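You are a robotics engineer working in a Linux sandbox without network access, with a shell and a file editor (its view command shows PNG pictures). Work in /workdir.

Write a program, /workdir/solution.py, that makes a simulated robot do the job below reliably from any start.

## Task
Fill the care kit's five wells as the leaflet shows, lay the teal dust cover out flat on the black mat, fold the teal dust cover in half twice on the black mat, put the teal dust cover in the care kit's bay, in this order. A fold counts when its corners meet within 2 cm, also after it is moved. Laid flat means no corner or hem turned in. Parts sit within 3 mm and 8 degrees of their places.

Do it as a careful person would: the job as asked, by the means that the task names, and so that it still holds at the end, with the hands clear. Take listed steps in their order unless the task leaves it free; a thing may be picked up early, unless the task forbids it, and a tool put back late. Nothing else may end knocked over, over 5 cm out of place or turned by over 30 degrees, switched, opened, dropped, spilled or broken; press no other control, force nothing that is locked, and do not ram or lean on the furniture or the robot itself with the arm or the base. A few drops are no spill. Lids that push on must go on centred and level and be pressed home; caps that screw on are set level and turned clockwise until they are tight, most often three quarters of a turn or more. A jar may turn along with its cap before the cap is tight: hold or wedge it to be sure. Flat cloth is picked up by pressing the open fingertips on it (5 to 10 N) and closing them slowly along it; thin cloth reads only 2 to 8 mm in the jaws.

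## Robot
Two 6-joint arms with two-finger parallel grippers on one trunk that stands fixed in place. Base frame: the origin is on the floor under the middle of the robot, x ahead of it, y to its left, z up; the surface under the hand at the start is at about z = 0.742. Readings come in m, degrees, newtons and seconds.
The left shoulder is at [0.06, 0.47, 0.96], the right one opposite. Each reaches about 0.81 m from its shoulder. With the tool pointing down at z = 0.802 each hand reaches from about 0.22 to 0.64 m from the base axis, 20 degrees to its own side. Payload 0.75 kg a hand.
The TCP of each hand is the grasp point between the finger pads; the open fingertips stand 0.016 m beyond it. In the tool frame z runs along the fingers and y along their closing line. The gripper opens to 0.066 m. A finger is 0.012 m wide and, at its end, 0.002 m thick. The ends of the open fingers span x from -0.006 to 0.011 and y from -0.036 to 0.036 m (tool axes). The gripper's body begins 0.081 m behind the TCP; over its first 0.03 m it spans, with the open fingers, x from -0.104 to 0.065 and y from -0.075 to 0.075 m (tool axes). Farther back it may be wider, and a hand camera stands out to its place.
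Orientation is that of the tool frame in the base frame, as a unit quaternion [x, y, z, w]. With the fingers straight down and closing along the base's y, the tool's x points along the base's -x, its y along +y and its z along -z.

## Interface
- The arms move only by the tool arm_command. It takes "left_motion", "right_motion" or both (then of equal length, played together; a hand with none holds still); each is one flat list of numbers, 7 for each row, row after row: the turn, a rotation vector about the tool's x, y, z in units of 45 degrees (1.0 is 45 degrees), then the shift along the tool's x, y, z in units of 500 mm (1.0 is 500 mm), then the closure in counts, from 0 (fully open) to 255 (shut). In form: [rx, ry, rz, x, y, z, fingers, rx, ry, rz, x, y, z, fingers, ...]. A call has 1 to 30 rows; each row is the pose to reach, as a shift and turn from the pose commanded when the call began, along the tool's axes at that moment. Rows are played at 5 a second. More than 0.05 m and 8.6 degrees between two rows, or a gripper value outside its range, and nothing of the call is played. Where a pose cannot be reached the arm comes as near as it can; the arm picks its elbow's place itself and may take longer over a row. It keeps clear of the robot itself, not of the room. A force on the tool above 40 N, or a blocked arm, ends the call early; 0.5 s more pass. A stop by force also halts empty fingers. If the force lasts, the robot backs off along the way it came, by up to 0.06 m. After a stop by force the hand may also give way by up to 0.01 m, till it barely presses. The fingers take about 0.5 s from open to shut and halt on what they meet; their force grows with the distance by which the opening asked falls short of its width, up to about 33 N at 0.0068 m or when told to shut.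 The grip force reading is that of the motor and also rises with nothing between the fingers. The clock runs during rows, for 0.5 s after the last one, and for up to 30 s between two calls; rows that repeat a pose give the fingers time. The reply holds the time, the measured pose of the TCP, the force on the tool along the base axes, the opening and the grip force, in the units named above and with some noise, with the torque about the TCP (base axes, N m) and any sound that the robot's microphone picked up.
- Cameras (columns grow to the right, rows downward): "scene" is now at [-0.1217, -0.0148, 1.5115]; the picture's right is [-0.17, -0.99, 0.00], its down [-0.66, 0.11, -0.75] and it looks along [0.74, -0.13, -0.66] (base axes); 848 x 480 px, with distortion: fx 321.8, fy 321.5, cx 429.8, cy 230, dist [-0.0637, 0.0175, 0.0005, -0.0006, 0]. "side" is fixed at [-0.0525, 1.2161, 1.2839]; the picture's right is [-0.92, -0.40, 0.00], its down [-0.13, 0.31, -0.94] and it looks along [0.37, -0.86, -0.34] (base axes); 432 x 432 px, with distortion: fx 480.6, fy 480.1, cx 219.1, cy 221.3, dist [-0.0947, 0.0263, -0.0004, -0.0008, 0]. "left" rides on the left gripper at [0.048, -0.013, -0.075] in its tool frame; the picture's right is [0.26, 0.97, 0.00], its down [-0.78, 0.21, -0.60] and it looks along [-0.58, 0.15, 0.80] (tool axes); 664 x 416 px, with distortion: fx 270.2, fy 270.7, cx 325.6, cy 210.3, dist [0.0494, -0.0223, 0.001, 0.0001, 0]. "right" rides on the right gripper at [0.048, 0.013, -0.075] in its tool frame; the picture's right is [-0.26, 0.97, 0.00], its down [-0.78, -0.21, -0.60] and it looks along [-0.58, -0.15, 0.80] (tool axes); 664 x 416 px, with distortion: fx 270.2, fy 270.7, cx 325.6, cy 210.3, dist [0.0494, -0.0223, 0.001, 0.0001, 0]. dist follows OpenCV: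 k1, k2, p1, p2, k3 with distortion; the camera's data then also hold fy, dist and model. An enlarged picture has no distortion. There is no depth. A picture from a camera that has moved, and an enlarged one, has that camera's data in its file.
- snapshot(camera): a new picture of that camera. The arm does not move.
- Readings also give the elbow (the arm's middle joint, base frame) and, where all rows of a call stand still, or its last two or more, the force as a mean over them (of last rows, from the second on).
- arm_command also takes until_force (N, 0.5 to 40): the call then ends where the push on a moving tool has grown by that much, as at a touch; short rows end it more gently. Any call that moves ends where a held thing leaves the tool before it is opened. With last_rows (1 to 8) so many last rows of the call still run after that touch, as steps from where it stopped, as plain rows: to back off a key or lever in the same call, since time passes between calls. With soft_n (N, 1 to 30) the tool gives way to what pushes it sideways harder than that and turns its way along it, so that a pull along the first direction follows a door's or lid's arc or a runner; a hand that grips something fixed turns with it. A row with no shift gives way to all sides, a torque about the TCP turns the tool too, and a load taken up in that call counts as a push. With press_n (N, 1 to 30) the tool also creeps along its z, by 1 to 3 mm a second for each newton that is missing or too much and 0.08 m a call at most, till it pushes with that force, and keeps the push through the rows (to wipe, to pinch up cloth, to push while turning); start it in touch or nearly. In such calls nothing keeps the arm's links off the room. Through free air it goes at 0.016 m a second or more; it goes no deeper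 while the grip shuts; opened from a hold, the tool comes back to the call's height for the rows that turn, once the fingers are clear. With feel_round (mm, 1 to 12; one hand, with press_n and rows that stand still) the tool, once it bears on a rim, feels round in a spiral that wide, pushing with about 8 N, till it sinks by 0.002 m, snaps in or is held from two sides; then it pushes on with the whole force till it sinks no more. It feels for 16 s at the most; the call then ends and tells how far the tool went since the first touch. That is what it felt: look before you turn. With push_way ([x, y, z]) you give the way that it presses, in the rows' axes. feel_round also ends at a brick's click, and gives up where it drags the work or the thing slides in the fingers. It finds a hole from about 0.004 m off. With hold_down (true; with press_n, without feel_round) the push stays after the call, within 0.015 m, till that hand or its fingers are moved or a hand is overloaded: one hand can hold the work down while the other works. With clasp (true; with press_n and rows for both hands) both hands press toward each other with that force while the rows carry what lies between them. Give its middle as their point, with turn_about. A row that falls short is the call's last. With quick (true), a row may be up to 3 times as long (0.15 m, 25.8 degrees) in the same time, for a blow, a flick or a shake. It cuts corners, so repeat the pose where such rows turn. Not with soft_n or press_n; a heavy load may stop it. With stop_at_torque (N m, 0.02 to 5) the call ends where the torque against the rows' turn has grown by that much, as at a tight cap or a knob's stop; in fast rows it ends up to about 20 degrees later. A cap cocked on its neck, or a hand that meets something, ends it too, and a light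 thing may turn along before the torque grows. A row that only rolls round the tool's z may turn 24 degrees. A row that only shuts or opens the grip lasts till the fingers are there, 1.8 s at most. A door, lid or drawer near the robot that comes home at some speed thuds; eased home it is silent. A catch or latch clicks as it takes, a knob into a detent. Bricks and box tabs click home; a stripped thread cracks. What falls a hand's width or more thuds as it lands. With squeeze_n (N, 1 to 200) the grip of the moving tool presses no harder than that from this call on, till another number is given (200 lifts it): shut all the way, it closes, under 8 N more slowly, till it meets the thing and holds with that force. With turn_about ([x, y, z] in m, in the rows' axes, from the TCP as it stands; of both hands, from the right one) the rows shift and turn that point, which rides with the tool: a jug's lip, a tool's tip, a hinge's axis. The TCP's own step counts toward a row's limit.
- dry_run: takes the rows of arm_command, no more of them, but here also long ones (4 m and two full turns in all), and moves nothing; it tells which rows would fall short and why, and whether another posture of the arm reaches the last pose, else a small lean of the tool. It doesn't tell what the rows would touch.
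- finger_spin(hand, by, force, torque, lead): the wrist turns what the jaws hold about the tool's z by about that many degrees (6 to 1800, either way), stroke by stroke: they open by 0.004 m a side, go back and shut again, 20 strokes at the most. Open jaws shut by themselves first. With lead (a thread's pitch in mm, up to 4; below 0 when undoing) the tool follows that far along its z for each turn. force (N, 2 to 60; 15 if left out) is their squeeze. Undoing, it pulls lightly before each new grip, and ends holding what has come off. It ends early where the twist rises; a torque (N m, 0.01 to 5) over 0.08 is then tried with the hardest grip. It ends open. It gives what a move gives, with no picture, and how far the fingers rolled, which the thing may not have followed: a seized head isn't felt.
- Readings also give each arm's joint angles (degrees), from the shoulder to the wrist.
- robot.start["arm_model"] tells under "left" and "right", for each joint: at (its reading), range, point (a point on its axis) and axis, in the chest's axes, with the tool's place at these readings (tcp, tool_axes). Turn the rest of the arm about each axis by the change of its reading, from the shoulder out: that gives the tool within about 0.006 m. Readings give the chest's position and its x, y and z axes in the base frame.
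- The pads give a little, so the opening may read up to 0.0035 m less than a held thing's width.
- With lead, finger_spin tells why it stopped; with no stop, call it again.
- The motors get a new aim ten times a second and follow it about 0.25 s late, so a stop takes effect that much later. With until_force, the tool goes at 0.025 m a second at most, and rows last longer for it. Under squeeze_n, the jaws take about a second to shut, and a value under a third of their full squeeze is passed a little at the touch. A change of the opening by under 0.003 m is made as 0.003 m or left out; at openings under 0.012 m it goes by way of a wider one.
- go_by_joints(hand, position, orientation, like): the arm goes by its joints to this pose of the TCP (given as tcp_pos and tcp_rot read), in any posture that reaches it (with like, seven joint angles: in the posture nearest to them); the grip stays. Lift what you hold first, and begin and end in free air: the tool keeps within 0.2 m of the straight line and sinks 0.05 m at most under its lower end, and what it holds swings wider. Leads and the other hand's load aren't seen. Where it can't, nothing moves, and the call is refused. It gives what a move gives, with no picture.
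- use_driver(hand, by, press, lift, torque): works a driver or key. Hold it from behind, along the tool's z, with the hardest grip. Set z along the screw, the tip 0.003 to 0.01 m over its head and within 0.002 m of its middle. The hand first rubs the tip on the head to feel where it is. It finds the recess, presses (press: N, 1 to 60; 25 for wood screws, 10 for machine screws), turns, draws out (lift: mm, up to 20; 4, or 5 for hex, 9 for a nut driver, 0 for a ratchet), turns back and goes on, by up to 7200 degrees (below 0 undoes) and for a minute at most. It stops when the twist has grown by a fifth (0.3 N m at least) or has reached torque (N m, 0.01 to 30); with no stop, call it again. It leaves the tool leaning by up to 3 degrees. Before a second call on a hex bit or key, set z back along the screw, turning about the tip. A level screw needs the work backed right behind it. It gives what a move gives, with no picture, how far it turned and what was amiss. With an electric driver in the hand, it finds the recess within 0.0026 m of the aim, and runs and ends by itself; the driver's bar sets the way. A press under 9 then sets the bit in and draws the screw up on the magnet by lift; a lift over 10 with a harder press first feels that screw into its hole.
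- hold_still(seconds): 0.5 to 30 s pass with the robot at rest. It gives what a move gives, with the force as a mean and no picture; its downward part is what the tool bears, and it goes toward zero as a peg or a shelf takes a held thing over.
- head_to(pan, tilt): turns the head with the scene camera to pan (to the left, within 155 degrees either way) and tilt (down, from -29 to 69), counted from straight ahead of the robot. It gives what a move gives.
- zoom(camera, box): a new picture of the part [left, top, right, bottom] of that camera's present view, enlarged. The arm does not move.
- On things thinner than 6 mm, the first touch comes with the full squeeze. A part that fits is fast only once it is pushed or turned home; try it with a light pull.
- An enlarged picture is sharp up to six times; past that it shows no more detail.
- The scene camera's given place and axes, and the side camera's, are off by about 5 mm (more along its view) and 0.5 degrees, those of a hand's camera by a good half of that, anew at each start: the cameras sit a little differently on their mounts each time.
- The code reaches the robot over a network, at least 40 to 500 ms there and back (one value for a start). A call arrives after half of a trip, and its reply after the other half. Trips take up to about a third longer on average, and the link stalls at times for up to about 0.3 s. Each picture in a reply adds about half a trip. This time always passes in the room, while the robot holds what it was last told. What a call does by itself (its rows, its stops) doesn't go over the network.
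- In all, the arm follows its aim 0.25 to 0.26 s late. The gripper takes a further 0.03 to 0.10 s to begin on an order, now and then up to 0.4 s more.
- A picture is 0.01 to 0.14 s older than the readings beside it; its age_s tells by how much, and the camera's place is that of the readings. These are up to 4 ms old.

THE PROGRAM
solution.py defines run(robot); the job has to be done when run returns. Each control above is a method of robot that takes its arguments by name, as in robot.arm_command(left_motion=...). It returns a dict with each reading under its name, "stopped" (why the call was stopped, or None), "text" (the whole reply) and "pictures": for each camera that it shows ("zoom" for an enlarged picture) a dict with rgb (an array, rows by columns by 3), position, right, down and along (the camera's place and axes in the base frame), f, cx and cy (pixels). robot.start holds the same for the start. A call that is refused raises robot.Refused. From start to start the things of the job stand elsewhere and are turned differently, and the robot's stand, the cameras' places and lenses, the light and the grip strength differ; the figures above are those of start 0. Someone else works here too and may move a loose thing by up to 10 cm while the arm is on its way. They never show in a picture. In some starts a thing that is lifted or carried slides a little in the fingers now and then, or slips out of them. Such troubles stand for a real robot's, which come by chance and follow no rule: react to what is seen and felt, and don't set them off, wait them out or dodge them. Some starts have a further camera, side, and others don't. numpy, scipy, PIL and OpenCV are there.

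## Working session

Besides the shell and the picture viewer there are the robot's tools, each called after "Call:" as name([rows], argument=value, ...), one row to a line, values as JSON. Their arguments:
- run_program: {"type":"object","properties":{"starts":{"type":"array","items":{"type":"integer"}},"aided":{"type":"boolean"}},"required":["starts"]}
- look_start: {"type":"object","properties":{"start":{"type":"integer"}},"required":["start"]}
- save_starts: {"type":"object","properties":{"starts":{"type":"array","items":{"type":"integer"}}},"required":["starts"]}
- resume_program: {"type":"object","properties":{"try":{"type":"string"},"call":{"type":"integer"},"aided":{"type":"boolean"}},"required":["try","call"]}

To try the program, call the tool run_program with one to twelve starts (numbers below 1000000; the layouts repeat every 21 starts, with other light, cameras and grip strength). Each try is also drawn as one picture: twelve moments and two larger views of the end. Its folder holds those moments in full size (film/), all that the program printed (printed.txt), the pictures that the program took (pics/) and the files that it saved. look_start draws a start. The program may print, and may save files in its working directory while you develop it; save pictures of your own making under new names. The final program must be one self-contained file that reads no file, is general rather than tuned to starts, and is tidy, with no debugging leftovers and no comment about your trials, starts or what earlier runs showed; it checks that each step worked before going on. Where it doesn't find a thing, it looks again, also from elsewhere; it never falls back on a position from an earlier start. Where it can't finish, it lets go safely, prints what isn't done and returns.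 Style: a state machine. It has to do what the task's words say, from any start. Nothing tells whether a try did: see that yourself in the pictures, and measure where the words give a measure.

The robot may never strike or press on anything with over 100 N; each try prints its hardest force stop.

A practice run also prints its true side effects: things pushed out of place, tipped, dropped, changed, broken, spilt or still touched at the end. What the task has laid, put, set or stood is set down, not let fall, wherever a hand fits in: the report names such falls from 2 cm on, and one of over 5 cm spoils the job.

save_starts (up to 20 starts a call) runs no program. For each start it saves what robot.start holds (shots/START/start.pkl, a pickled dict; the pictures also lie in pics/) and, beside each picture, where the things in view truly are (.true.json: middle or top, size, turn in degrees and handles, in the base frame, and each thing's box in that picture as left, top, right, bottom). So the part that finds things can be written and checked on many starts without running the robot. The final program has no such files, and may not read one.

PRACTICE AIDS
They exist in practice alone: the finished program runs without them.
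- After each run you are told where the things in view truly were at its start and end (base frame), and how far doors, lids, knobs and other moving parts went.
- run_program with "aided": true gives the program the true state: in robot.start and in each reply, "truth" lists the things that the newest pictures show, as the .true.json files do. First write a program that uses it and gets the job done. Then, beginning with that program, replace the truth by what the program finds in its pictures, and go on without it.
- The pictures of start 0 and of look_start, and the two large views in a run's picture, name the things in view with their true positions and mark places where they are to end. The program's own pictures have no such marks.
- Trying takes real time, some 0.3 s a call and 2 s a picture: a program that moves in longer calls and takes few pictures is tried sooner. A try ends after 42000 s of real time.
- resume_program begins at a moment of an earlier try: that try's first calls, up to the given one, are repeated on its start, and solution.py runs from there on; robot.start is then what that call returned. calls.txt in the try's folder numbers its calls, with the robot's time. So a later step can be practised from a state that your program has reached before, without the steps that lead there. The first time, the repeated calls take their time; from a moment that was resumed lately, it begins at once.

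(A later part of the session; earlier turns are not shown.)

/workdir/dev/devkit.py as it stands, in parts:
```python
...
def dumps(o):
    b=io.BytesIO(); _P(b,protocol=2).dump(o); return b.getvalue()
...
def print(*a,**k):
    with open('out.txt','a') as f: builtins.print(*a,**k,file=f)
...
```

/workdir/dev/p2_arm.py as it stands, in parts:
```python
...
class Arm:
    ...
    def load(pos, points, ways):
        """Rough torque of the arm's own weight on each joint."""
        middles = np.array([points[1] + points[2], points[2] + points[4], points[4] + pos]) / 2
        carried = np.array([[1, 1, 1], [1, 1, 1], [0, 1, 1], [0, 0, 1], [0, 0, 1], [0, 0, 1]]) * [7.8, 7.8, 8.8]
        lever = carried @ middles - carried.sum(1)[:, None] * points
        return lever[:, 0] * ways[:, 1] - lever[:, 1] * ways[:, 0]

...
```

```bash
cd /workdir/dev; cat p6_cloth.py p7_pinch.py
```

```text
# ---------------------------------------------------------------- seeing the cloth

CLOTH = np.array([0.30, 0.44])  # along x and y, once it is laid out
CLOTH_Z = MAT_Z + 0.0012

Tip = collections.namedtuple("Tip", "point inward angle clutter")


def teal(camera):
    """Mask of the cloth's colour."""
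    red, green, blue = cv2.split(cv2.GaussianBlur(camera.rgb.astype(np.float32), (0, 0), 0.8))
    cyan = np.minimum(green, blue)
    return (cyan - red > 0.24 * cyan + 4) & (abs(green - blue) < 0.55 * (np.maximum(green, blue) - red))


def dark_lines(camera, mask):
    """The thin shadows that hems and folds throw on the cloth below them, from 0 to 1."""
    value = cv2.GaussianBlur(np.log(camera.rgb[..., 1:].astype(np.float32).mean(2) + 3), (0, 0), 1.0)
    xx, yy, xy = (cv2.Sobel(value, -1, dx, dy, ksize=3) / 4 for dx, dy in ((2, 0), (0, 2), (1, 1)))
    ridge = (xx + yy) / 2 + np.hypot((xx - yy) / 2, xy)
    within = cv2.erode(mask.astype(np.uint8), np.ones((5, 5), np.uint8)) > 0
    grain = max(float(np.median(ridge[within])), 0.002) if within.any() else 1.0
    return cv2.dilate(np.clip(ridge / (3 * grain) - 1, 0, 1) * within, np.ones((3, 3), np.uint8))


class Outline:
    """The cloth's silhouette and the lines within it, laid onto the mat's plane."""

    def __init__(self, camera, contour, z):
        self.cut_off = bool(((contour < 2) | (contour > camera.size - 3)).any())
        points = camera.ground(ndimage.gaussian_filter1d(contour, 1.0, axis=0, mode="wrap"), z)[:, :2]
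        if cv2.contourArea(points.astype(np.float32), True) < 0:
            points = points[::-1]
        closed = np.vstack([points, points[:1]])
        run = np.r_[0, np.cumsum(length(np.diff(closed, axis=0)))]
        marks = np.arange(0, run[-1], 0.001)
        self.points = np.c_[np.interp(marks, run, closed[:, 0]), np.interp(marks, run, closed[:, 1])]
        self.area = cv2.contourArea(points.astype(np.float32))
        self.grid = Grid(points.min(0) - 0.06, points.max(0) + 0.06, 0.001)
        self.mask = self.grid.fill(points)
        self.centre = self.grid.xy[self.mask].mean(0)
        self.depth = self.grid.cell * (ndimage.distance_transform_edt(self.mask) - ndimage.distance_transform_edt(~self.mask))
        seen = cv2.fillPoly(np.zeros(camera.rgb.shape[:2], np.uint8), [contour.astype(np.int32)], 1)
        self.lines = self.grid.view(camera, z, dark_lines(camera, seen))
        self.tips = self.find_tips()

    def inside(self, xy):
        """How far inside the silhouette these points lie; below zero outside."""
        return self.grid.read(self.depth, xy, -0.06, 1)

    def find_tips(self):
        """The places where the silhouette comes to a point."""
        def opening_angle(reach):
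            ahead, behind = (np.roll(self.points, k, 0) - self.points for k in (-reach, reach))
            angle = np.arctan2((normal_of(ahead) * behind).sum(1), (ahead * behind).sum(1)) % (2 * np.pi)
            return np.degrees(angle), unit(unit(ahead) + unit(behind))

        wide, inward = opening_angle(25)
        angle = 0.6 * wide + 0.4 * opening_angle(8)[0]
        tips = []
        for i in np.flatnonzero((angle == ndimage.minimum_filter1d(angle, 51, mode="wrap")) & (angle < 150)):
            near = self.mask & (length(self.grid.xy - self.points[i]) < 0.035)
            tips.append(Tip(self.points[i], inward[i], angle[i], float(self.lines[near].mean()) if near.any() else 1.0))
        return tips

    def hem_between(self, start, end):
        """The likeliest hem from one point to another: the share of it that shows, and its length."""
        along, offsets = np.linspace(start, end, int(length(end - start) / 0.004)), np.arange(-0.06, 0.0601, 0.002)
        step = length(along[1] - along[0])
        places = along[:, None] + offsets[:, None] * normal_of(unit(end - start))
        shows = np.maximum(self.grid.read(self.lines, places, 0.0, 1), abs(self.inside(places)) < 0.003)
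        moves = np.arange(-2, 3)
        detour = 2 * (np.hypot(1, moves * 0.002 / step) - 1)
        cost, origins = abs(offsets) * 1000, []
        for row in shows[1:]:
            options = np.array([np.roll(np.r_[cost, [1e3] * 2], move)[:-2] for move in moves]) + detour[:, None]
            origins.append(moves[options.argmin(0)])
            cost = options.min(0) + 1 - row
        path = [int(np.argmin(cost + abs(offsets) * 1000))]
        for origin in reversed(origins):
            path.append(path[-1] - origin[path[-1]])
        path = np.array(path[::-1])
        rise = np.diff(ndimage.gaussian_filter1d(offsets[path], 2, mode="nearest"))
        return float(shows[np.arange(len(path)), path].mean()), float(np.hypot(step, rise).sum())

    def long_hems(self):
        """Pairs of tips that look like the ends of a long hem, as (doubt, left tip, right tip), best first."""
        found = []
        for one, two in itertools.combinations([tip for tip in self.tips if tip.angle < 135], 2):
            if CLOTH[1] - 0.09 < length(one.point - two.point) < CLOTH[1] + 0.025:
                share, span = self.hem_between(one.point, two.point)
                ends = sum(2 * tip.clutter + max(0.0, tip.angle - 100) / 100 for tip in (one, two))
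                far_side = (one.point[0] + two.point[0]) / 2 > self.centre[0] + 0.02
                doubt = 4 * (1 - share) + 20 * max(0.0, abs(span - CLOTH[1] + 0.005) - 0.01) + ends + 0.3 * far_side
                found.append((doubt, *sorted((one, two), key=lambda tip: -tip.point[1])))
        return sorted(found, key=lambda hem: hem[0])

    def box(self):
        """Corners of the tightest rectangle: near left, far left, far right, near right."""
        corners = cv2.boxPoints(cv2.minAreaRect(self.points.astype(np.float32))).astype(float)
        return corners[[np.argmax(corners @ way(direction)) for direction in (135, 45, -45, -135)]]

    def corners(self):
        """The silhouette's outermost points toward the corners of its box."""
        box = self.box()
        outward = unit(box - np.roll(box, 1, 0)) + unit(box - np.roll(box, -1, 0))
        return self.points[np.argmax(self.points @ outward.T, 0)]

    def tip_at(self, point):
        near = self.grid.xy[self.mask & (length(self.grid.xy - point) < 0.035)]
        return Tip(point, unit(near.mean(0) - point), 360 * len(near) * self.grid.cell ** 2 / (math.pi * 0.035 ** 2), 0.0)

    def bite(self, spot, jaw_way, widest):
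        """Middle and opening of jaws that close through the spot: astride the cloth, or else across its nearer edge."""
        steps, direction = np.arange(-0.06, 0.0601, 0.001), way(jaw_way)
        lines = spot + steps[:, None, None] * direction + np.array([[-0.006], [0.0], [0.006]]) * normal_of(direction)
        free = (self.inside(lines) < 0).all(1)
        low, high = max(steps[free & (steps < 0)], default=-0.06), min(steps[free & (steps > 0)], default=0.06)
        if high - low < 0.052:
            return spot + direction * (low + high) / 2, min(high - low + 0.018, 0.064)
        edge, sign = (low, 1) if -low < high else (high, -1)
        return spot + direction * (edge + sign * (widest / 2 - 0.007)), widest


def find_cloth(camera, z=CLOTH_Z):
    mask = cv2.morphologyEx(teal(camera).astype(np.uint8), cv2.MORPH_OPEN, np.ones((2, 2), np.uint8))
    mask = cv2.morphologyEx(mask, cv2.MORPH_CLOSE, np.ones((3, 3), np.uint8))
    contours = [c[:, 0].astype(float) for c in cv2.findContours(mask, cv2.RETR_EXTERNAL, cv2.CHAIN_APPROX_NONE)[0]
                if len(c) > 20]
    contours = [c for c in contours if (camera.ray(c)[:, 2] < -0.2).all() and camera.ground(c, z)[:, 0].min() < 0.8]
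    if not contours:
        return None
    outline = Outline(camera, max(contours, key=lambda c: cv2.contourArea(c.astype(np.float32))), z)
    return outline if outline.area > 0.003 else None

# ---------------------------------------------------------------- handling the cloth

STIFFNESS = np.array([340.0, 340.0, 340.0, 100.0, 100.0, 100.0])  # N m a radian, for each joint
PRESS = 7.0
LAYER = 0.002


class Slip(Trouble):
    """What a hand held has left it."""


class Pinch:
    """Where and how a hand pinches cloth.

    layers counts the cloth under the finger on the tool's -y and +y side; still is the side (-1 or 1) whose
    finger stays put while the other sweeps, or 0 if both move.
    """

    def __init__(self, point, azimuth, tilt, opening, layers, still=0, cost=0.0):
        self.point, self.azimuth, self.tilt, self.opening = np.array(point[:2], float), azimuth, tilt, opening
        self.layers, self.still, self.cost = layers, still, cost
        self.base = MAT_Z

    def pose(self, rise=0.0, opening=None):
        """The tool's pose once the jaws have closed to this opening."""
        opening = max(self.opening if opening is None else opening, 2 * LAYER * max(self.layers))
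        low, high = (max(LAYER * count - 0.001, 0.0006) for count in self.layers)
        bank = float(np.clip((high - low) / opening, -0.12, 0.12))
        centre = self.point + self.still * way(self.azimuth + 90) * (self.opening - opening) / 2
        level = (low + high) / 2 + self.still * (high - low - bank * opening) / 2
        level += 0.005 * abs(math.sin(math.radians(self.tilt)))
        return tip_pose(at(centre, self.base + level + rise), attitude(self.azimuth, self.tilt, math.degrees(bank)))


def azimuth_of(axes):
    return heading(axes[:, 1]) - 90


def upright(arm, tip, azimuth):
    """The pose with the fingers' ends at tip, as upright as the reach and as near the azimuth as the wrist allows."""
    bearing = arm.bearing(tip)
    return leaned(arm, np.asarray(tip, float), attitude(bearing + np.clip(wrap(azimuth - bearing), -120, 120)))


def pinch_options(arm, point, jaw_way, opening, layers, still, blocks, cost=0.0):
    """The ways, best first, in which the arm can pinch with jaws that close along jaw_way."""
    options = []
    for flip in (1, -1):
        azimuth = jaw_way - 90 * flip
        swing = wrap(azimuth - arm.bearing(point))
        for tilt in (-40, -34, -28, -20, -10, 0, 10, 20, 28, 34, 40) if abs(swing) < 145 else ():
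            plan = Pinch(point, azimuth, tilt, opening, layers[::flip], still * flip)
            stretch = [arm.stretch(*plan.pose(0.0, width)) for width in (opening, 0.0)]
            plan.cost = cost + (tilt / 25) ** 2 + (swing / 80) ** 2 + max(0, max(stretch) - 0.57) * 80
            if min(stretch) > 0.24 and max(stretch) < 0.588:
                options.append(plan)
    for plan in sorted(options, key=lambda plan: plan.cost):
        if hand_gap(plan.pose(), opening, blocks) > 0.005:
            q = arm.posture(*plan.pose())
            if q is not None and abs(q[5]) < 2.6 and abs(q[4]) > 0.3 and forearm_gap(arm, q, blocks) > 0.01:
                yield plan


def plan_pinch(arm, outline, spot, jaw_way, blocks, weight=1.0):
    """The best way for this arm to pinch the cloth at the spot, with jaws closing about along jaw_way; or None."""
    plans = []
    for off in sorted(range(-60, 61, 10), key=abs):
        cost = weight * (off / 20) ** 2
        if all(cost < plan.cost for plan in plans):
            point, opening = outline.bite(spot, jaw_way + off, 0.056)
            layers = (outline.inside(point + np.outer([-1, 1], way(jaw_way + off)) * opening / 2) > 0).astype(int)
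            plans += itertools.islice(pinch_options(arm, point, jaw_way + off, opening, layers, layers[1] - layers[0],
                                                    blocks, cost), 1)
    return min(plans, key=lambda plan: plan.cost, default=None)


def plan_tip_pinch(arm, outline, tip, blocks):
    """A pinch astride a pointed tip, or across the edge of a blunt one."""
    pointed = tip.angle < 118
    spot = tip.point + tip.inward * (0.022 if tip.angle < 85 else 0.016)
    return plan_pinch(arm, outline, spot, heading(tip.inward) + 90 * pointed, blocks, weight=1.0 if pointed else 0.3)


def holds(arm):
    return arm.grip > 250 and arm.opening > 0.0003


def pressed(rig, postures, openings, forces):
    """Rows that follow the postures while the jaws change and the fingertips press down with these forces."""
    tracks = {}
    for name, track in postures.items():
        tracks[name] = rig.aims(name, track, openings.get(name))
        for row, q, force in zip(tracks[name], track[1:], np.linspace(*forces, len(track))[1:]):
            pos, _, points, ways = rig[name].chain(q)
            row[:6] -= force * Arm.jacobian(pos, points, ways)[2] / STIFFNESS
    return tracks


def touch_down(rig, poses, force):
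    """Lowers the fingertips to these poses and presses; returns the postures at which they touch."""
    descent = rig.trace({name: [pose] for name, pose in poses.items()}, 0.035, 36)
    tracks = pressed(rig, descent, {}, (0.0, 0.0))
    for name, track in tracks.items():
        pos, _, points, ways = rig[name].chain(descent[name][-1])
        track.append(track[-1] - np.r_[force * Arm.jacobian(pos, points, ways)[2] / STIFFNESS, 0])
    rig.send(tracks)
    return {name: track[-1] for name, track in descent.items()}


def pinch(rig, plans, blocks):
    """Presses the open fingertips down, closes them slowly and lifts a little; returns the hands that hold cloth."""
    travel(rig, {name: plan.pose(0.035) for name, plan in plans.items()}, blocks,
           {name: plan.opening for name, plan in plans.items()})
    hook("hover", rig, plans)
    postures = {name: [q] for name, q in touch_down(rig, {name: plan.pose() for name, plan in plans.items()}, PRESS).items()}
    hook("down", rig, plans)
    for share in np.linspace(1, 0, 17)[1:]:
        for name, plan in plans.items():
            q = rig[name].solve(*plan.pose(0.0, share * plan.opening), postures[name][-1])
            postures[name].append(postures[name][-1] if q is None else q)
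    tracks = pressed(rig, postures, dict.fromkeys(plans, 0.0), (PRESS, 0.7 * PRESS))
    while tracks and not rig.send(tracks):
        done = max(int(min(np.interp(-rig[name].opening, [-plan.opening, 0], [0, 16]) for name, plan in plans.items())),
                   20 - len(next(iter(tracks.values()))))
        tracks = {name: track[done - 16:] for name, track in tracks.items()} if done < 16 else None
    hook("shut", rig, plans)
    rig.jaws(plans, 0.0)
    for _ in range(3):
        if rig.move({name: [plan.pose(0.035, 0.0)] for name, plan in plans.items()}, speed=0.05, opening=0.0):
            break
    hook("lift", rig, plans)
    return [name for name in plans if holds(rig[name])]


def carry(rig, paths, speed=0.13):
    """Moves hands that hold something, and goes on after a stop as long as they still hold it."""
    postures = rig.trace(paths, speed, 36)
    for _ in range(4):
        arrived = rig.follow(postures)
        if not all(holds(rig[name]) for name in paths):
            raise Slip("the load slipped out of the fingers")
        if arrived:
            return
        done = int(np.argmin(sum(length(np.array(track) - rig[name].q) for name, track in postures.items())))
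        postures = {name: [rig[name].q] + track[min(done + 1, len(track) - 1):] for name, track in postures.items()}
    raise Trouble(f"the hand keeps being stopped: {rig.stopped}")


def let_go(rig, aways, opening=0.03):
    """Opens the jaws, each toward the given direction while its other finger stays put, and lifts them clear."""
    starts = {}
    for name, away in aways.items():
        axes = rig[name].pose[1]
        shift = axes[:, 1] * float(np.clip(3 * (at(away, 0.0) @ axes[:, 1]), -1, 1)) * opening / 2
        starts[name] = rig[name].tip + at(shift, max(shift[2], 0.0) + 0.001), axes
    rig.move({name: [leaned(rig[name], tip, axes, 0.588)] for name, (tip, axes) in starts.items()}, 0.02, opening=opening)
    rig.move({name: [leaned(rig[name], tip + at(aways[name] * out, up), axes, 0.588) for out, up in ((0.004, 0.025), (0.01, 0.06))]
              for name, (tip, axes) in starts.items()}, speed=0.08, opening=opening)
```

```bash
cd /workdir/dev; cat p8_job.py; cat exp14.py off.py view.py mk.sh dry.py mock.py
```

```text
# ---------------------------------------------------------------- the job

class Job:
    def __init__(self, robot):
        self.rig = Rig(robot)
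        self.mat = None
        self.blocks = []
        self.holder = None
        self.lays = 0
        self.cloth = None
        self.missed = []

    def rest_pose(self, name):
        arm = self.rig[name]
        bearing = SIDE[name] * 30
        return at(arm.shoulder[:2] + 0.28 * way(bearing), 1.06), attitude(bearing)

    def survey(self):
        rig = self.rig
        for name in HANDS:
            rig.jump(name, rig[name].posture(*self.rest_pose(name)))
        for pan, tilt in ((0, 48), (-15, 44), (15, 44), (0, 56)):
            rig.turn_head(pan, tilt)
            mat = find_mat(rig.look("scene"))
            if mat is None:
                continue
            camera = rig.enlarge(at(mat.outline(0.04), MAT_Z))
            fitted = fit_head(camera, mat)
            if fitted is not None:
                true, self.mat = fitted
                rig.head_turn, rig.head_shift = camera.axes.T @ true.axes, (true.pos - camera.pos) @ camera.axes
                rig.head = rig.head.placed(true.axes, true.pos)
                return "calibrate"
        raise Trouble("the black mat is not in sight")

    def calibrate(self):
        rig = self.rig
        for name in HANDS:
            arm, cameras = rig[name], []
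            for attempt in range(3):
                for q, _ in lookouts(arm, self.mat, 10 if attempt == 0 else 6, attempt):
                    rig.jump(name, q)
                    cameras.append(rig.look(name))
                misfit = fit_arm(arm, self.mat, cameras)
                if misfit < 0.5:
                    break
            else:
                raise Trouble(f"the {name} arm could not be calibrated")
            print(f"{name} arm calibrated to {misfit:.2f} px")
            rig.jump(name, arm.posture(*self.rest_pose(name)))
        return "find_kit"


    def park(self, names=HANDS):
        away = [name for name in names if length(self.rig[name].pose[0] - self.rest_pose(name)[0]) > 0.04]
        if away:
            travel(self.rig, {name: self.rest_pose(name) for name in away}, self.blocks)

    # ------------------------------------------------------------ spreading the cloth

    def see_cloth(self, tag):
        for grow in ((0.04, 0.08), (0.2, 0.45)):
            camera = self.rig.enlarge(at(self.mat.place((MAT_HALF + grow) * [[-1, -1], [1, -1], [1, 1], [-1, 1]]), MAT_Z))
            self.cloth = find_cloth(camera)
            hook("see", self, camera, tag)
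            if self.cloth is not None and (self.holder or not self.cloth.cut_off):
                break
        if self.cloth is None:
            raise Trouble("the dust cover is not in sight")
        return self.cloth

    def lies_flat(self, cloth):
        corners = cloth.corners()
        sides = length(corners - np.roll(corners, -1, 0)) - np.tile(CLOTH, 2)
        print("flat?", round(cloth.area / CLOTH.prod(), 3), sides.round(3), abs(self.mat.local(corners)).max(0).round(3))
        return cloth.area > 0.95 * CLOTH.prod() and abs(sides).max() < 0.02 and (abs(self.mat.local(corners)) < MAT_HALF).all()

    def inspect(self):
        self.holder = None
        self.park()
        cloth = self.see_cloth("inspect")
        if self.lies_flat(cloth):
            print("the dust cover lies flat")
            return "fold_once"
        hems = cloth.long_hems()
        print("hems", [round(hem[0], 2) for hem in hems])
        for doubt, *tips in hems:
            if doubt < 1.5 and self.lays < 4:
                pinches = self.plan_pair(cloth, tips)
                if pinches:
                    self.lays += 1
                    return "lay_flat" if self.take(pinches) else "inspect"
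        self.lays = 0
        return "pick_up"

    def plan_pair(self, cloth, tips):
        """Pinches for the left and the right hand at these two tips, or None."""
        pinches = {}
        for name, tip in zip(HANDS, tips):
            pinches[name] = plan_tip_pinch(self.rig[name], cloth, tip, self.blocks)
        if None in pinches.values():
            return None
        gap = between_hands(*(plan.pose() for plan in pinches.values()))
        return pinches if gap > 0.02 else None

    def take(self, pinches):
        """Pinches the cloth; unless every hand gets hold of it, they all put it down again."""
        if len(pinch(self.rig, pinches, self.blocks)) == len(pinches):
            self.missed = []
            return True
        print("a pinch missed the dust cover")
        self.missed += [plan.point for plan in pinches.values()]
        self.put_down(pinches)
        return False

    def put_down(self, names):
        rig = self.rig
        held = [name for name in names if holds(rig[name])]
        if held:
            rig.move({name: [leaned(rig[name], at(rig[name].tip, MAT_Z + 0.012), rig[name].pose[1], 0.585)] for name in held}, 0.1)
        let_go(rig, dict.fromkeys(names, np.zeros(2)))

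    def pick_up(self):
        """Takes the tip that looks most like a corner."""
        cloth, options = self.cloth, []
        for tip, name in itertools.product(cloth.tips, HANDS):
            plan = plan_tip_pinch(self.rig[name], cloth, tip, self.blocks)
            if plan:
                missed = sum(length(point - plan.point) < 0.03 for point in self.missed)
                options.append((max(tip.angle, 100) / 20 + 10 * tip.clutter + 0.3 * plan.cost + missed, name, plan))
        if not options:
            raise Trouble("no hand can pinch the dust cover where it lies")
        _, name, plan = min(options, key=lambda option: option[0])
        if not self.take({name: plan}):
            return "inspect"
        self.holder = name
        return "trail"

    def trail(self):
        """Lets the cloth hang from one hand and trails it over the mat: what hung lowest is a corner."""
        rig, name = self.rig, self.holder
        arm, side, middle = rig[name], SIDE[name], self.mat.centre
        spot, direction = np.array([middle[0] - 0.1, np.clip(-0.16 * side, middle[1] - 0.17, middle[1] + 0.17)]), way(72 * side)
        azimuth, tip = azimuth_of(arm.pose[1]), arm.tip
        carry(rig, {name: [upright(arm, tip + 0.12 * UP, azimuth), upright(arm, at((tip[:2] + spot) / 2, 1.1), azimuth),
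                           upright(arm, at(spot, 1.27), arm.bearing(spot))]}, 0.18)
        rig.wait(1.0)
        carry(rig, {name: [upright(arm, at(spot + direction * out, z), arm.bearing(spot))
                           for out, z in ((0.1, 1.2), (0.22, 1.09), (0.33, 0.99), (0.44, 0.95))]})
        self.direction = direction
        return "take_tail"

    def tail_of(self, cloth):
        tip = min(cloth.tips, key=lambda tip: tip.point @ self.direction)
        outermost = cloth.points[np.argmin(cloth.points @ self.direction)]
        return tip if (tip.point - outermost) @ self.direction < 0.015 else cloth.tip_at(outermost)

    def take_tail(self):
        rig, name, other = self.rig, self.holder, OTHER[self.holder]
        cloth = self.see_cloth("tail")
        tail = self.tail_of(cloth)
        reach = length(at(tail.point, MAT_Z) - rig[name].tip)
        print("tail", tail, "reach", reach)
        if reach > 0.455:
            for _ in range(3):
                plan = plan_tip_pinch(rig[other], cloth, tail, self.blocks)
                if plan is None:
                    break
                if pinch(rig, {other: plan}, self.blocks):
                    return "lay_diagonal"
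                let_go(rig, {other: -self.direction})
                self.park([other])
                cloth = self.see_cloth("tail")
                tail = self.tail_of(cloth)
        self.heap(tail.point + self.direction * min(0.28, 0.7 * reach))
        for _ in range(3):
            self.park()
            cloth = self.see_cloth("tail2")
            tail = self.tail_of(cloth)
            plans = [(plan_tip_pinch(rig[hand], cloth, tail, self.blocks), hand) for hand in HANDS]
            plans = sorted((option for option in plans if option[0]), key=lambda option: option[0].cost)
            if not plans:
                break
            if self.take({plans[0][1]: plans[0][0]}):
                self.holder = plans[0][1]
                return "trail"
        return "inspect"

    def heap(self, place):
        """Sets what the holding hand has down on the mat."""
        name, self.holder = self.holder, None
        arm = self.rig[name]
        place = self.mat.place(np.clip(self.mat.local(place), 0.07 - MAT_HALF, MAT_HALF - 0.07))
        carry(self.rig, {name: [upright(arm, at(place, MAT_Z + 0.04), azimuth_of(arm.pose[1]))]}, 0.16)
        let_go(self.rig, {name: np.zeros(2)}, 0.04)

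    def carry_pair(self, steps, azimuths, speed=0.13):
        """Both hands, level with each other, through steps of (x, y, z, distance between them)."""
        carry(self.rig, {name: [upright(self.rig[name], [x, y + SIDE[name] * apart / 2, z], azimuths[name])
                                for x, y, z, apart in steps] for name in HANDS}, speed)

    def lay_diagonal(self):
        """Held by two opposite corners, the cloth lands as two triangles, with a long hem on top."""
        rig, (x, y) = self.rig, self.mat.centre + [0, 0.02]
        azimuths = {name: -45 * SIDE[name] for name in HANDS}
        middle = (rig["left"].tip + rig["right"].tip) / 2
        self.carry_pair([(x - 0.06, (middle[1] + y) / 2, 1.0, 0.38), (x - 0.12, y, 1.05, 0.44), (x - 0.2, y, 1.03, 0.475)], azimuths)
        rig.wait(0.7)
        self.carry_pair([(x - 0.19, y, 0.99, 0.475), (x + 0.04, y, 0.78, 0.475), (x + 0.09, y, 0.76, 0.475),
                         (x + 0.1, y, 0.752, 0.475)], azimuths, 0.11)
        let_go(rig, {name: way(45 * SIDE[name]) for name in HANDS})
        return "inspect"

    def lay_flat(self):
        """Held by the ends of a long hem, the cloth hangs open and is drawn out over the mat."""
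        rig, (x, y) = self.rig, self.mat.centre - [0, 0.015 * np.sign(self.mat.centre[1]) - 0.005]
        between = rig["left"].tip - rig["right"].tip
        azimuths = {name: azimuth_of(rig[name].pose[1]) + 90 - heading(between) for name in HANDS}
        middle, apart = rig["right"].tip + between / 2, CLOTH[1] - 0.024
        self.carry_pair([(middle[0] / 2 + 0.19, (middle[1] + y) / 2, 0.98, min(length(between), apart)),
                         (x - 0.13, y, 1.09, apart), (x - 0.21, y, 1.07, apart)], azimuths)
        rig.wait(0.7)
        hook("hung", self)
        self.carry_pair([(x - 0.19, y, 1.03, apart), (x + 0.03, y, 0.815, apart), (x + 0.085, y, 0.772, apart),
                         (x + 0.11, y, 0.756, apart + 0.004), (x + 0.118, y, 0.75, apart + 0.006)], azimuths, 0.1)
        let_go(rig, {name: way(30 * SIDE[name]) for name in HANDS})
        return "inspect"

    # ------------------------------------------------------------ folding and stowing

    def fold_path(self, name, plan, goal, height):
        """Poses that take a pinched edge over to the goal without dragging the layer below."""
        span, azimuth = length(goal - plan.point), azimuth_of(plan.axes)
        return [upright(self.rig[name], at(plan.point + share * (goal - plan.point), MAT_Z + max(rise * span, height)), azimuth)
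                for share, rise in ((0.14, 0.17), (0.4, 0.38), (0.6, 0.38), (0.9, 0.11), (1.0, 0.0))]

    def fold_once(self):
        """Both hands bring the far corners onto the near ones."""
        rig, cloth = self.rig, self.cloth
        near_left, far_left, far_right, near_right = (cloth.tip_at(corner) for corner in cloth.corners())
        pinches = self.plan_pair(cloth, (far_left, far_right))
        if pinches is None or not self.take(pinches):
            return "inspect"
        goals = {name: tip.point + 0.014 * tip.inward for name, tip in zip(HANDS, (near_left, near_right))}
        carry(rig, {name: self.fold_path(name, pinches[name], goals[name], 0.012) for name in HANDS}, 0.09)
        hook("folded", self, goals)
        let_go(rig, {name: way(180 - 30 * SIDE[name]) for name in HANDS})
        self.park()
        self.see_cloth("fold1")
        return "fold_twice"

    def fold_twice(self):
        """One hand brings the middle of one end of the strip onto the other end."""
        rig, cloth = self.rig, self.cloth
        name = "left" if self.mat.centre[1] > 0 else "right"
        box = cloth.box()
        ends = [box[:2].mean(0), box[2:].mean(0)][::int(SIDE[name])]
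        along = unit(ends[1] - ends[0])
        plan = plan_pinch(rig[name], cloth, ends[0] + 0.018 * along, heading(along), self.blocks, 0.044, thickness=0.004)
        if plan is None or not self.take({name: plan}):
            return None
        goal = ends[1] - 0.015 * along
        carry(rig, {name: self.fold_path(name, plan, goal, 0.016)}, 0.09)
        hook("folded", self, {name: goal})
        let_go(rig, {name: along}, 0.03)
        self.park()
        self.see_cloth("fold2")
        self.direction = along
        return "stow"

    def stow(self):
        """The right hand takes all layers by their free end and draws the packet out in the bay."""
        rig, cloth, arm = self.rig, self.cloth, self.rig["right"]
        box = cloth.box()
        ends = sorted([box[:2].mean(0), box[2:].mean(0)], key=lambda end: -end @ self.direction)
        along = unit(ends[1] - ends[0])
        plan = plan_pinch(arm, cloth, ends[0] + 0.02 * along, heading(along), self.blocks, 0.055, thickness=0.008)
        if plan is None or not self.take({"right": plan}):
            return None
        x, y = self.bay
        azimuth = azimuth_of(plan.axes)
        turned = azimuth + wrap(-heading(along), 180)
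        turned += 180 * (wrap(turned - 10) < -90) * (abs(turned + 180 - azimuth) < 120)
        carry(rig, {"right": [upright(arm, at(plan.point + 0.08 * along, 0.86), azimuth),
                              upright(arm, at(plan.point + 0.16 * along, 1.0), azimuth),
                              upright(arm, [x - 0.04, y + 0.15, 1.02], (azimuth + turned) / 2),
                              upright(arm, [x - 0.1, y, 1.0], turned)]}, 0.11)
        rig.wait(1.0)
        carry(rig, {"right": [upright(arm, [x + ahead, y, z], turned)
                              for ahead, z in ((-0.09, 0.96), (0.06, 0.8), (0.095, 0.772), (0.11, 0.762))]}, 0.09)
        let_go(rig, {"right": np.zeros(2)}, 0.035)
        self.park()
        hook("bay", self)
        return None

    def recover(self):
        """After a slip: sets down what a hand still holds, and looks afresh."""
        held = [name for name in HANDS if holds(self.rig[name])]
        if len(held) == 1:
            self.holder = held[0]
            let_go(self.rig, {OTHER[held[0]]: np.zeros(2)})
            self.park([OTHER[held[0]]])
            return "trail"
        self.put_down(HANDS)
        return "inspect"
def run(robot):
    global JOB
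    spy,job,rig=quick_setup(robot); JOB=job; c=job.mat.centre; job.blocks=dev_blocks(job)
    try:
        keep(job,rig.head,'head')
        keep(job,rig.enlarge(np.array([[x,c[1]+y,z] for x in (.25,.76) for y in (.22,.66) for z in (.74,.84)])),'items')
        keep(job,rig.enlarge(np.array([[x,c[1]+y,z] for x in (.25,.72) for y in (-.22,-.6) for z in (.74,.84)])),'kit')
        T={t['name'].split()[-1]:np.array(t['centre']) for t in robot.start['truth'] if t['name'].split()[-1] in('tub','bottle','tube','gun','vial')}
        blocks=[Block(p,.84,.03) for p in T.values()]
        for k,(n,p) in enumerate(T.items()):
            keep(job,rig.enlarge(np.array([p+[0,.04,.06],p-[0,.04,.06]])),'zoom'+n)
            a=rig['left']; r=rig['right']; w=np.array([.332,c[1]-.31-.04*k])
            travel(rig,{'left':leaned(a,at(p,.865),attitude(a.bearing(p)+(k-2)*25,10)),'right':leaned(r,at(w,.80+.025*k),attitude(90 if k<3 else 0,10))},[],.05,floor=.87)
            keep(job,rig.look('left'),'hand'+n); keep(job,rig.look('right'),'wells%d'%k)
    except Exception:
        import traceback; print(traceback.format_exc())
# offline helpers: loads the program's parts and logged pictures
import glob,sys,pickle
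for fn in sorted(glob.glob('/workdir/dev/p[0-8]*.py')): exec(compile(open(fn).read(),fn,'exec'))
np.set_printoptions(precision=4,suppress=True,linewidth=200)
from view import load,sheet
def cam_of(e):
    c=Camera.__new__(Camera); c.__dict__.update({k:v for k,v in e.items() if k in('rgb','pos','axes','focal','centre','lens','size','mount','q','opening')}); return c
def tr(e,n='cover'):
    for t in e['truth'] or []:
        if n in t['name']: return t
def mark(im,cam,xy,col,r=3,z=None):
    for p in np.atleast_2d(xy):
        u=cam.pixel(p if len(p)==3 else at(p,z or CLOTH_Z)); cv2.circle(im,(int(round(u[0])),int(round(u[1]))),r,col,-1 if r<3 else 1)
import sys,pickle,glob,re,numpy as np,cv2
def load(run):
    L=[]
    with open(f'/workdir/runs/{run}/log.pkl','rb') as f:
        while True:
            try: L.append(pickle.load(f))
            except EOFError: return L
def sheet(ims,n,w,out='a.png'):
    T=[]
    for tag,im in ims:
        h=int(w*482/848); s=min(w/im.shape[1],h/im.shape[0]); r=cv2.resize(im,None,fx=s,fy=s,interpolation=cv2.INTER_AREA); c=np.zeros((h,w,3),np.uint8); c[:r.shape[0],:r.shape[1]]=r[:h,:w]
        cv2.putText(c,tag,(3,13),0,.45,(255,0,0),1); T.append(c)
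    while len(T)%n: T.append(T[0]*0)
    cv2.imwrite('/workdir/pics/'+out,np.vstack([np.hstack(T[i:i+n]) for i in range(0,len(T),n)])[...,::-1])
if __name__=='__main__':
    pat,n,w=sys.argv[1],int(sys.argv[2]),int(sys.argv[3]); ims=[]
    for run in sys.argv[4:]:
        for e in load(run):
            if re.search(pat,e['tag']): ims.append((f"{run.split('start')[1]}:{e['n']} {e['tag']}",e.get('drawn',e['rgb'])))
    sheet(ims,n,w); print(len(ims))
#!/bin/sh
cd /workdir/dev; cat p[0-8]*.py devkit.py "$@" > ../solution.py; python3 -m py_compile ../solution.py && echo built
# dry.py RUN CALL [logrun tag]: plays solution.py's run() on a kinematic stand-in from a checkpoint; pictures come from a log
import sys,pickle,numpy as np,builtins,os,re
os.makedirs('/tmp/dry',exist_ok=True); os.chdir('/tmp/dry')
G={'__name__':'sol'}; exec(compile(open('/workdir/solution.py').read(),'solution.py','exec'),G); globals().update({k:v for k,v in G.items() if k not in('print',) and not k.startswith('__')})
src=open('/workdir/dev/mock.py').read(); exec(src[src.index('class Mock'):src.index('def top_camera')])
run_,call=sys.argv[1:3]; d=pickle.load(open(f'/workdir/runs/{run_}/ckpt_{call}.pkl','rb')); job=G['loads'](d['blob']); job.kw=d['kw']
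m=Mock(int(run_.split('start')[1])%21); m.held=float(os.environ.get('HELD',.0035)); job.rig.robot=m; m.truth=None; m.last={h+'_torque':[0,0,0] for h in HANDS}
for h in HANDS: m.A[h]=job.rig[h]; m.q[h]=job.rig[h].q.copy(); m.aim[h]=job.rig[h].aim.copy()
sys.path.insert(0,'/workdir/dev'); import view
pics=[e for a in sys.argv[3:] for e in view.load(a.split(':')[0]) if re.search(a.split(':')[1],e['tag'])]
def cam_of(e):
    c=G['Camera'].__new__(G['Camera']); c.__dict__.update(e); return c
def enlarge(*a,**k): return cam_of(pics.pop(0) if len(pics)>1 else pics[0])
job.rig.enlarge=enlarge; job.rig.look=lambda n:cam_of(pics[0])
G['quick_setup']=lambda r:(m,job,job.rig); G['print']=builtins.print; G['keep']=lambda j,c,*a,**k:c; G['corners_txt']=lambda s:''; G['ckpt']=lambda *a,**k:None; G['status']=lambda *a,**k:None; G['variant']=lambda t:int(os.environ.get('VAR',0))
G['run'](m)
g=min([hand_gap(job.rig[h].true_chain(r[h])[:2],.03,job.blocks) for r in m.trace[::2] for h in HANDS]+[1]); b=min([between_hands(*[job.rig[h].true_chain(r[h])[:2] for h in HANDS]) for r in m.trace[::2]]+[1])
print('sim t %.0f calls %d gap %.0f between %.0f minq5 %.2f'%(m.t,m.n,g*1e3,b*1e3,min(abs(r[h][4]) for r in m.trace for h in HANDS)))
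# kinematic stand-in for the robot, to catch errors and reach problems offline
from off import *
import traceback
def hook(*a): pass
import off; off.hook=hook
class Mock:
    class Refused(Exception): pass
    def __init__(s,n):
        s.start=pickle.load(open(f'/workdir/shots/{n}/start.pkl','rb')); s.A={h:Arm(h,s.start) for h in HANDS}; s.t=0; s.n=0
        s.q={h:s.A[h].q.copy() for h in HANDS}; s.aim={h:s.q[h].copy() for h in HANDS}; s.w={h:.066 for h in HANDS}; s.held=.002; s.trace=[]
        for a in s.A.values(): a.fit=np.zeros(20)
    def reply(s):
        r=dict(stopped=None,t=s.t); s.n+=1
        for h in HANDS:
            r[h+'_joint angles']=np.insert(np.degrees(s.q[h]),2,0); r[h+'_tcp_pos']=s.A[h].chain(s.q[h])[0]; r[h+'_width']=s.w[h]; r[h+'_wrist_force']=[0,0,0]; r[h+'_gripper_force']=0
        return r
    def step(s,h,aim):
        s.aim[h]=aim; sag,trail=s.A[h].play(aim); s.q[h]=np.clip(s.q[h],aim+sag-trail,aim+sag+trail)
    def ik(s,h,pos,R,q):
        a=s.A[h]; q=q.copy()
        for _ in range(30):
            p,ax,pts,ways=a.chain(q); e=np.r_[pos-p,rotvec(R@ax.T)]
            if abs(e).max()<1e-7: return q
            q+=np.linalg.solve(a.jacobian(p,pts,ways).T@a.jacobian(p,pts,ways)+1e-9*np.eye(6),a.jacobian(p,pts,ways).T@e)
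        raise RuntimeError('ik')
    def arm_command(s,left_motion=None,right_motion=None,**k):
        M={h:np.reshape(m,(-1,7)) for h,m in(('left',left_motion),('right',right_motion)) if m is not None}
        base={h:s.A[h].chain(s.aim[h])[:2] for h in M}; n=len(next(iter(M.values()))); assert n<=30 and all(len(m)==n for m in M.values())
        for i in range(n):
            for h,m in M.items():
                p,R=base[h]; P=p+R@m[i,3:6]*.5; Q=R@rot(np.radians(m[i,:3]*45)); p0,R0=s.A[h].chain(s.aim[h])[:2]
                assert length(P-p0)<=.05 and np.degrees(length(rotvec(R0.T@Q)))<=8.6 and 0<=m[i,6]<=255
                s.step(h,s.ik(h,P,Q,s.aim[h])); s.w[h]=max(.066*(1-m[i,6]/255),s.held)
            s.trace.append({h:s.q[h].copy() for h in HANDS})
        s.t+=.2*n+.8; return s.reply()
    def go_by_joints(s,hand,position,orientation,like):
        s.step(hand,np.radians(np.array(like)[JOINTS])); s.t+=2; return s.reply()
    def hold_still(s,seconds): s.t+=seconds; return s.reply()
def top_camera(poly,c):
    f=900; cam=Camera(dict(rgb=np.zeros((482,848,3),np.uint8),position=[.48,c,1.75],right=[0,-1,0],down=[-1,0,0],along=[0,0,-1],f=f,cx=424,cy=241))
    im=np.full((482,848,3),70,np.uint8); cv2.fillPoly(im,[np.round(cam.pixel(at(poly,CLOTH_Z))).astype(np.int32)],(60,170,170)); cam.rgb=im; return cam
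def rect(x0,x1,y0,y1): return np.array([[x0,y0],[x1,y0],[x1,y1],[x0,y1]])
def make(n,c):
    m=Mock(n); job=Job(m); rig=job.rig
    for h in HANDS: rig[h].fit=np.zeros(20); rig.jump(h,rig[h].posture(*job.rest_pose(h)))
    job.mat=Mat([.48,c],0); cc=job.mat.centre; job.bay=cc+[.035,-.395]
    job.blocks=[Block(cc+[0,-.395],.774,half=(.188,.12)),Block(cc+[-.148,-.39],.842,.02,half=(0,.07)),Block(cc+[.33,0.03],.85,half=(.1,.25)),Block(cc+[.37,0.03],1.01,half=(.08,.25))]
    return m,job
if __name__=='__main__':
  for style in ('across','perp'):
   off.PARAMS.update(style=style,closing='rows' if style=='across' else 'shift')
   for c in (.12,.07,-.08,-.18):
    m,job=make(0,c); y=c-.015*np.sign(c)+.005; S={}
    def see(tag):
        if tag=='inspect': S['k']=S.get('k',0)+1
        k=S['k']
        if tag=='inspect' and k==1: P=np.array([[.35,c+.03],[.35,c-.03],[.5,c-.07],[.6,c],[.45,c+.04]])
        elif tag=='inspect' and k==2: P=np.array([[.58,c+.26],[.35,c+.1],[.4,c+.02],[.35,c-.08],[.58,c-.22]]); P=np.array([[.58,c+.26],[.35,c-.085],[.58,c-.22]]) if style=='across' else np.array([[.58,c+.26],[.35,c+.125],[.58,c-.22]])
        elif tag=='inspect': P=rect(.305,.605,y-.21,y+.21)
        elif tag[:4]=='tail':
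            d=job.direction; S['t']=S.get('t',0)+1
            if tag=='tail': S['tail']=job.rig[job.holder].tip[:2]-d*(.33 if S['t']==1 else .44)
            t=S['tail']; P=np.array([t,t+d*.1+normal_of(d)*.07,t+d*.25,t+d*.1-normal_of(d)*.07])
        elif tag=='fold1': P=rect(.305,.455,y-.21,y+.21)
        else: P=rect(.305,.455,*sorted([y,y-.21*np.sign(c)]))
        job.cloth=find_cloth(top_camera(P,c)); return job.cloth
    job.see_cloth=see; state='inspect'; seq=[]
    try:
        while state:
            k0=len(m.trace); s0=state; state=getattr(job,state)()
            g=min([hand_gap(m.A[h].chain(r[h])[:2],.03,job.blocks[1:]) for r in m.trace[k0::3] for h in HANDS]+[1]); b=min([between_hands(*[m.A[h].chain(r[h])[:2] for h in HANDS]) for r in m.trace[k0::3]]+[1])
            seq.append('%s(%.0f g%.0f b%.0f)'%(s0,m.t,g*1e3,b*1e3))
    except Exception: traceback.print_exc(limit=-4)
    print(style,c,*seq)
```

```bash
cd /workdir/dev; python3 - <<'E'
from off import *
import json
L=load('025_start0')
for e in L: print(e['tag'],e['rgb'].shape,e['focal'],[t['name'] for t in e['truth']])
for t in L[0]['truth']: print(json.dumps(t))
E
ls /workdir/start0 /workdir/start0/pics /workdir/runs/025_start0; cat /workdir/runs/025_start0/printed.txt | head -30
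```

```text
head (480, 848, 3) [321.8 321.5] ['small grease tub', 'oil dropper bottle', 'spare tap tube', 'push grease gun', 'fuse vial', 'teal dust cover', 'black mat', "care kit's bay"]
items (482, 848, 3) [897.6 897.6] ['small grease tub', 'oil dropper bottle', 'spare tap tube', 'push grease gun', 'fuse vial', 'teal dust cover', 'black mat', "care kit's bay"]
kit (482, 848, 3) [952.5 952.5] ['small grease tub', 'oil dropper bottle', 'spare tap tube', 'push grease gun', 'fuse vial', 'teal dust cover', 'black mat', "care kit's bay"]
zoomtub (482, 848, 3) [4256. 4256.] ['small grease tub', 'oil dropper bottle', 'spare tap tube', 'push grease gun', 'fuse vial', 'teal dust cover', 'black mat', "care kit's bay"]
handtub (416, 664, 3) [270.2 270.7] ['small grease tub', 'oil dropper bottle', 'spare tap tube', 'push grease gun', 'fuse vial', 'teal dust cover', 'black mat', "care kit's bay", 'care kit case']
wells0 (416, 664, 3) [270.2 270.7] ['small grease tub', 'oil dropper bottle', 'spare tap tube', 'push grease gun', 'fuse vial', 'teal dust cover', 'black mat', "care kit's bay", 'care kit case']
zoombottle (482, 848, 3) [4011.4 4011.4] ['small grease tub', 'oil dropper bottle', 'spare tap tube', 'push grease gun', 'fuse vial', 'teal dust cover', 'black mat', "care kit's bay", 'care kit case']
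handbottle (416, 664, 3) [270.2 270.7] ['small grease tub', 'oil dropper bottle', 'spare tap tube', 'push grease gun', 'fuse vial', 'teal dust cover', 'black mat', "care kit's bay", 'care kit case', 'care kit leaflet']
wells1 (416, 664, 3) [270.2 270.7] ['small grease tub', 'oil dropper bottle', 'spare tap tube', 'push grease gun', 'fuse vial', 'teal dust cover', 'black mat', "care kit's bay", 'care kit case', 'care kit leaflet']
zoomtube (482, 848, 3) [4105.7 4105.7] ['small grease tub', 'oil dropper bottle', 'spare tap tube', 'push grease gun', 'fuse vial', 'teal dust cover', 'black mat', "care kit's bay", 'care kit case', 'care kit leaflet']
handtube (416, 664, 3) [270.2 270.7] ['small grease tub', 'oil dropper bottle', 'spare tap tube', 'push grease gun', 'fuse vial', 'teal dust cover', 'black mat', "care kit's bay", 'care kit case', 'care kit leaflet']
wells2 (416, 664, 3) [270.2 270.7] ['small grease tub', 'oil dropper bottle', 'spare tap tube', 'push grease gun', 'fuse vial', 'teal dust cover', 'black mat', "care kit's bay", 'care kit case', 'care kit leaflet']
zoomgun (482, 848, 3) [4011.4 4011.4] ['small grease tub', 'oil dropper bottle', 'spare tap tube', 'push grease gun', 'fuse vial', 'teal dust cover', 'black mat', "care kit's bay", 'care kit case', 'care kit leaflet']
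handgun (416, 664, 3) [270.2 270.7] ['small grease tub', 'oil dropper bottle', 'spare tap tube', 'push grease gun', 'fuse vial', 'teal dust cover', 'black mat', "care kit's bay", 'care kit case', 'care kit leaflet']
wells3 (416, 664, 3) [270.2 270.7] ['small grease tub', 'oil dropper bottle', 'spare tap tube', 'push grease gun', 'fuse vial', 'teal dust cover', 'black mat', "care kit's bay", 'care kit case', 'care kit leaflet']
zoomvial (482, 848, 3) [4011.4 4011.4] ['small grease tub', 'oil dropper bottle', 'spare tap tube', 'push grease gun', 'fuse vial', 'teal dust cover', 'black mat', "care kit's bay", 'care kit case', 'care kit leaflet']
handvial (416, 664, 3) [270.2 270.7] ['small grease tub', 'oil dropper bottle', 'spare tap tube', 'push grease gun', 'fuse vial', 'teal dust cover', 'black mat', "care kit's bay", 'care kit case', 'care kit leaflet']
wells4 (416, 664, 3) [270.2 270.7] ['small grease tub', 'oil dropper bottle', 'spare tap tube', 'push grease gun', 'fuse vial', 'teal dust cover', 'black mat', "care kit's bay", 'care kit case', 'care kit leaflet']
{"name": "small grease tub", "centre": [0.309, 0.429, 0.764], "size": [0.049, 0.049, 0.048], "yaw": 64.0, "tilt": 0, "foot_top_z": [0.74, 0.788]}
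{"name": "oil dropper bottle", "centre": [0.455, 0.404, 0.789], "size": [0.033, 0.033, 0.098], "yaw": -153.0, "tilt": 0, "foot_top_z": [0.74, 0.838]}
{"name": "spare tap tube", "centre": [0.472, 0.466, 0.784], "size": [0.021, 0.021, 0.088], "yaw": -106.0, "tilt": 0, "foot_top_z": [0.74, 0.828]}
{"name": "push grease gun", "centre": [0.605, 0.455, 0.789], "size": [0.027, 0.027, 0.098], "yaw": 47.0, "tilt": 0, "foot_top_z": [0.74, 0.838]}
{"name": "fuse vial", "centre": [0.557, 0.459, 0.768], "size": [0.016, 0.016, 0.056], "yaw": -100.0, "tilt": 0, "foot_top_z": [0.74, 0.796]}
{"name": "teal dust cover", "centre": [0.506, 0.051, 0.767], "corners": [[0.596, 0.101, 0.752], [0.361, 0.024, 0.743], [0.4, -0.043, 0.747], [0.612, 0.043, 0.744]], "top_z": 0.813, "own_corners": [[0.529, 0.1, 0.743], [0.612, 0.043, 0.744], [0.464, 0.088, 0.779], [0.361, 0.024, 0.743]], "lies_open": 0.18}
{"name": "black mat", "top": [0.48, 0.12, 0.742], "size": [0.496, 0.396], "yaw": -90.0}
{"name": "care kit's bay", "top": [0.515, -0.275, 0.744], "size": [0.228, 0.298], "yaw": -90.0}
/workdir/runs/025_start0:
calls.txt
film
film.png
joints.pkl
log.pkl
pics
printed.txt
solution.py

/workdir/start0:
pics

/workdir/start0/pics:
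000_left.json
000_left.png
000_right.json
000_right.png
000_scene.json
000_scene.png
000_side.json
000_side.png
```

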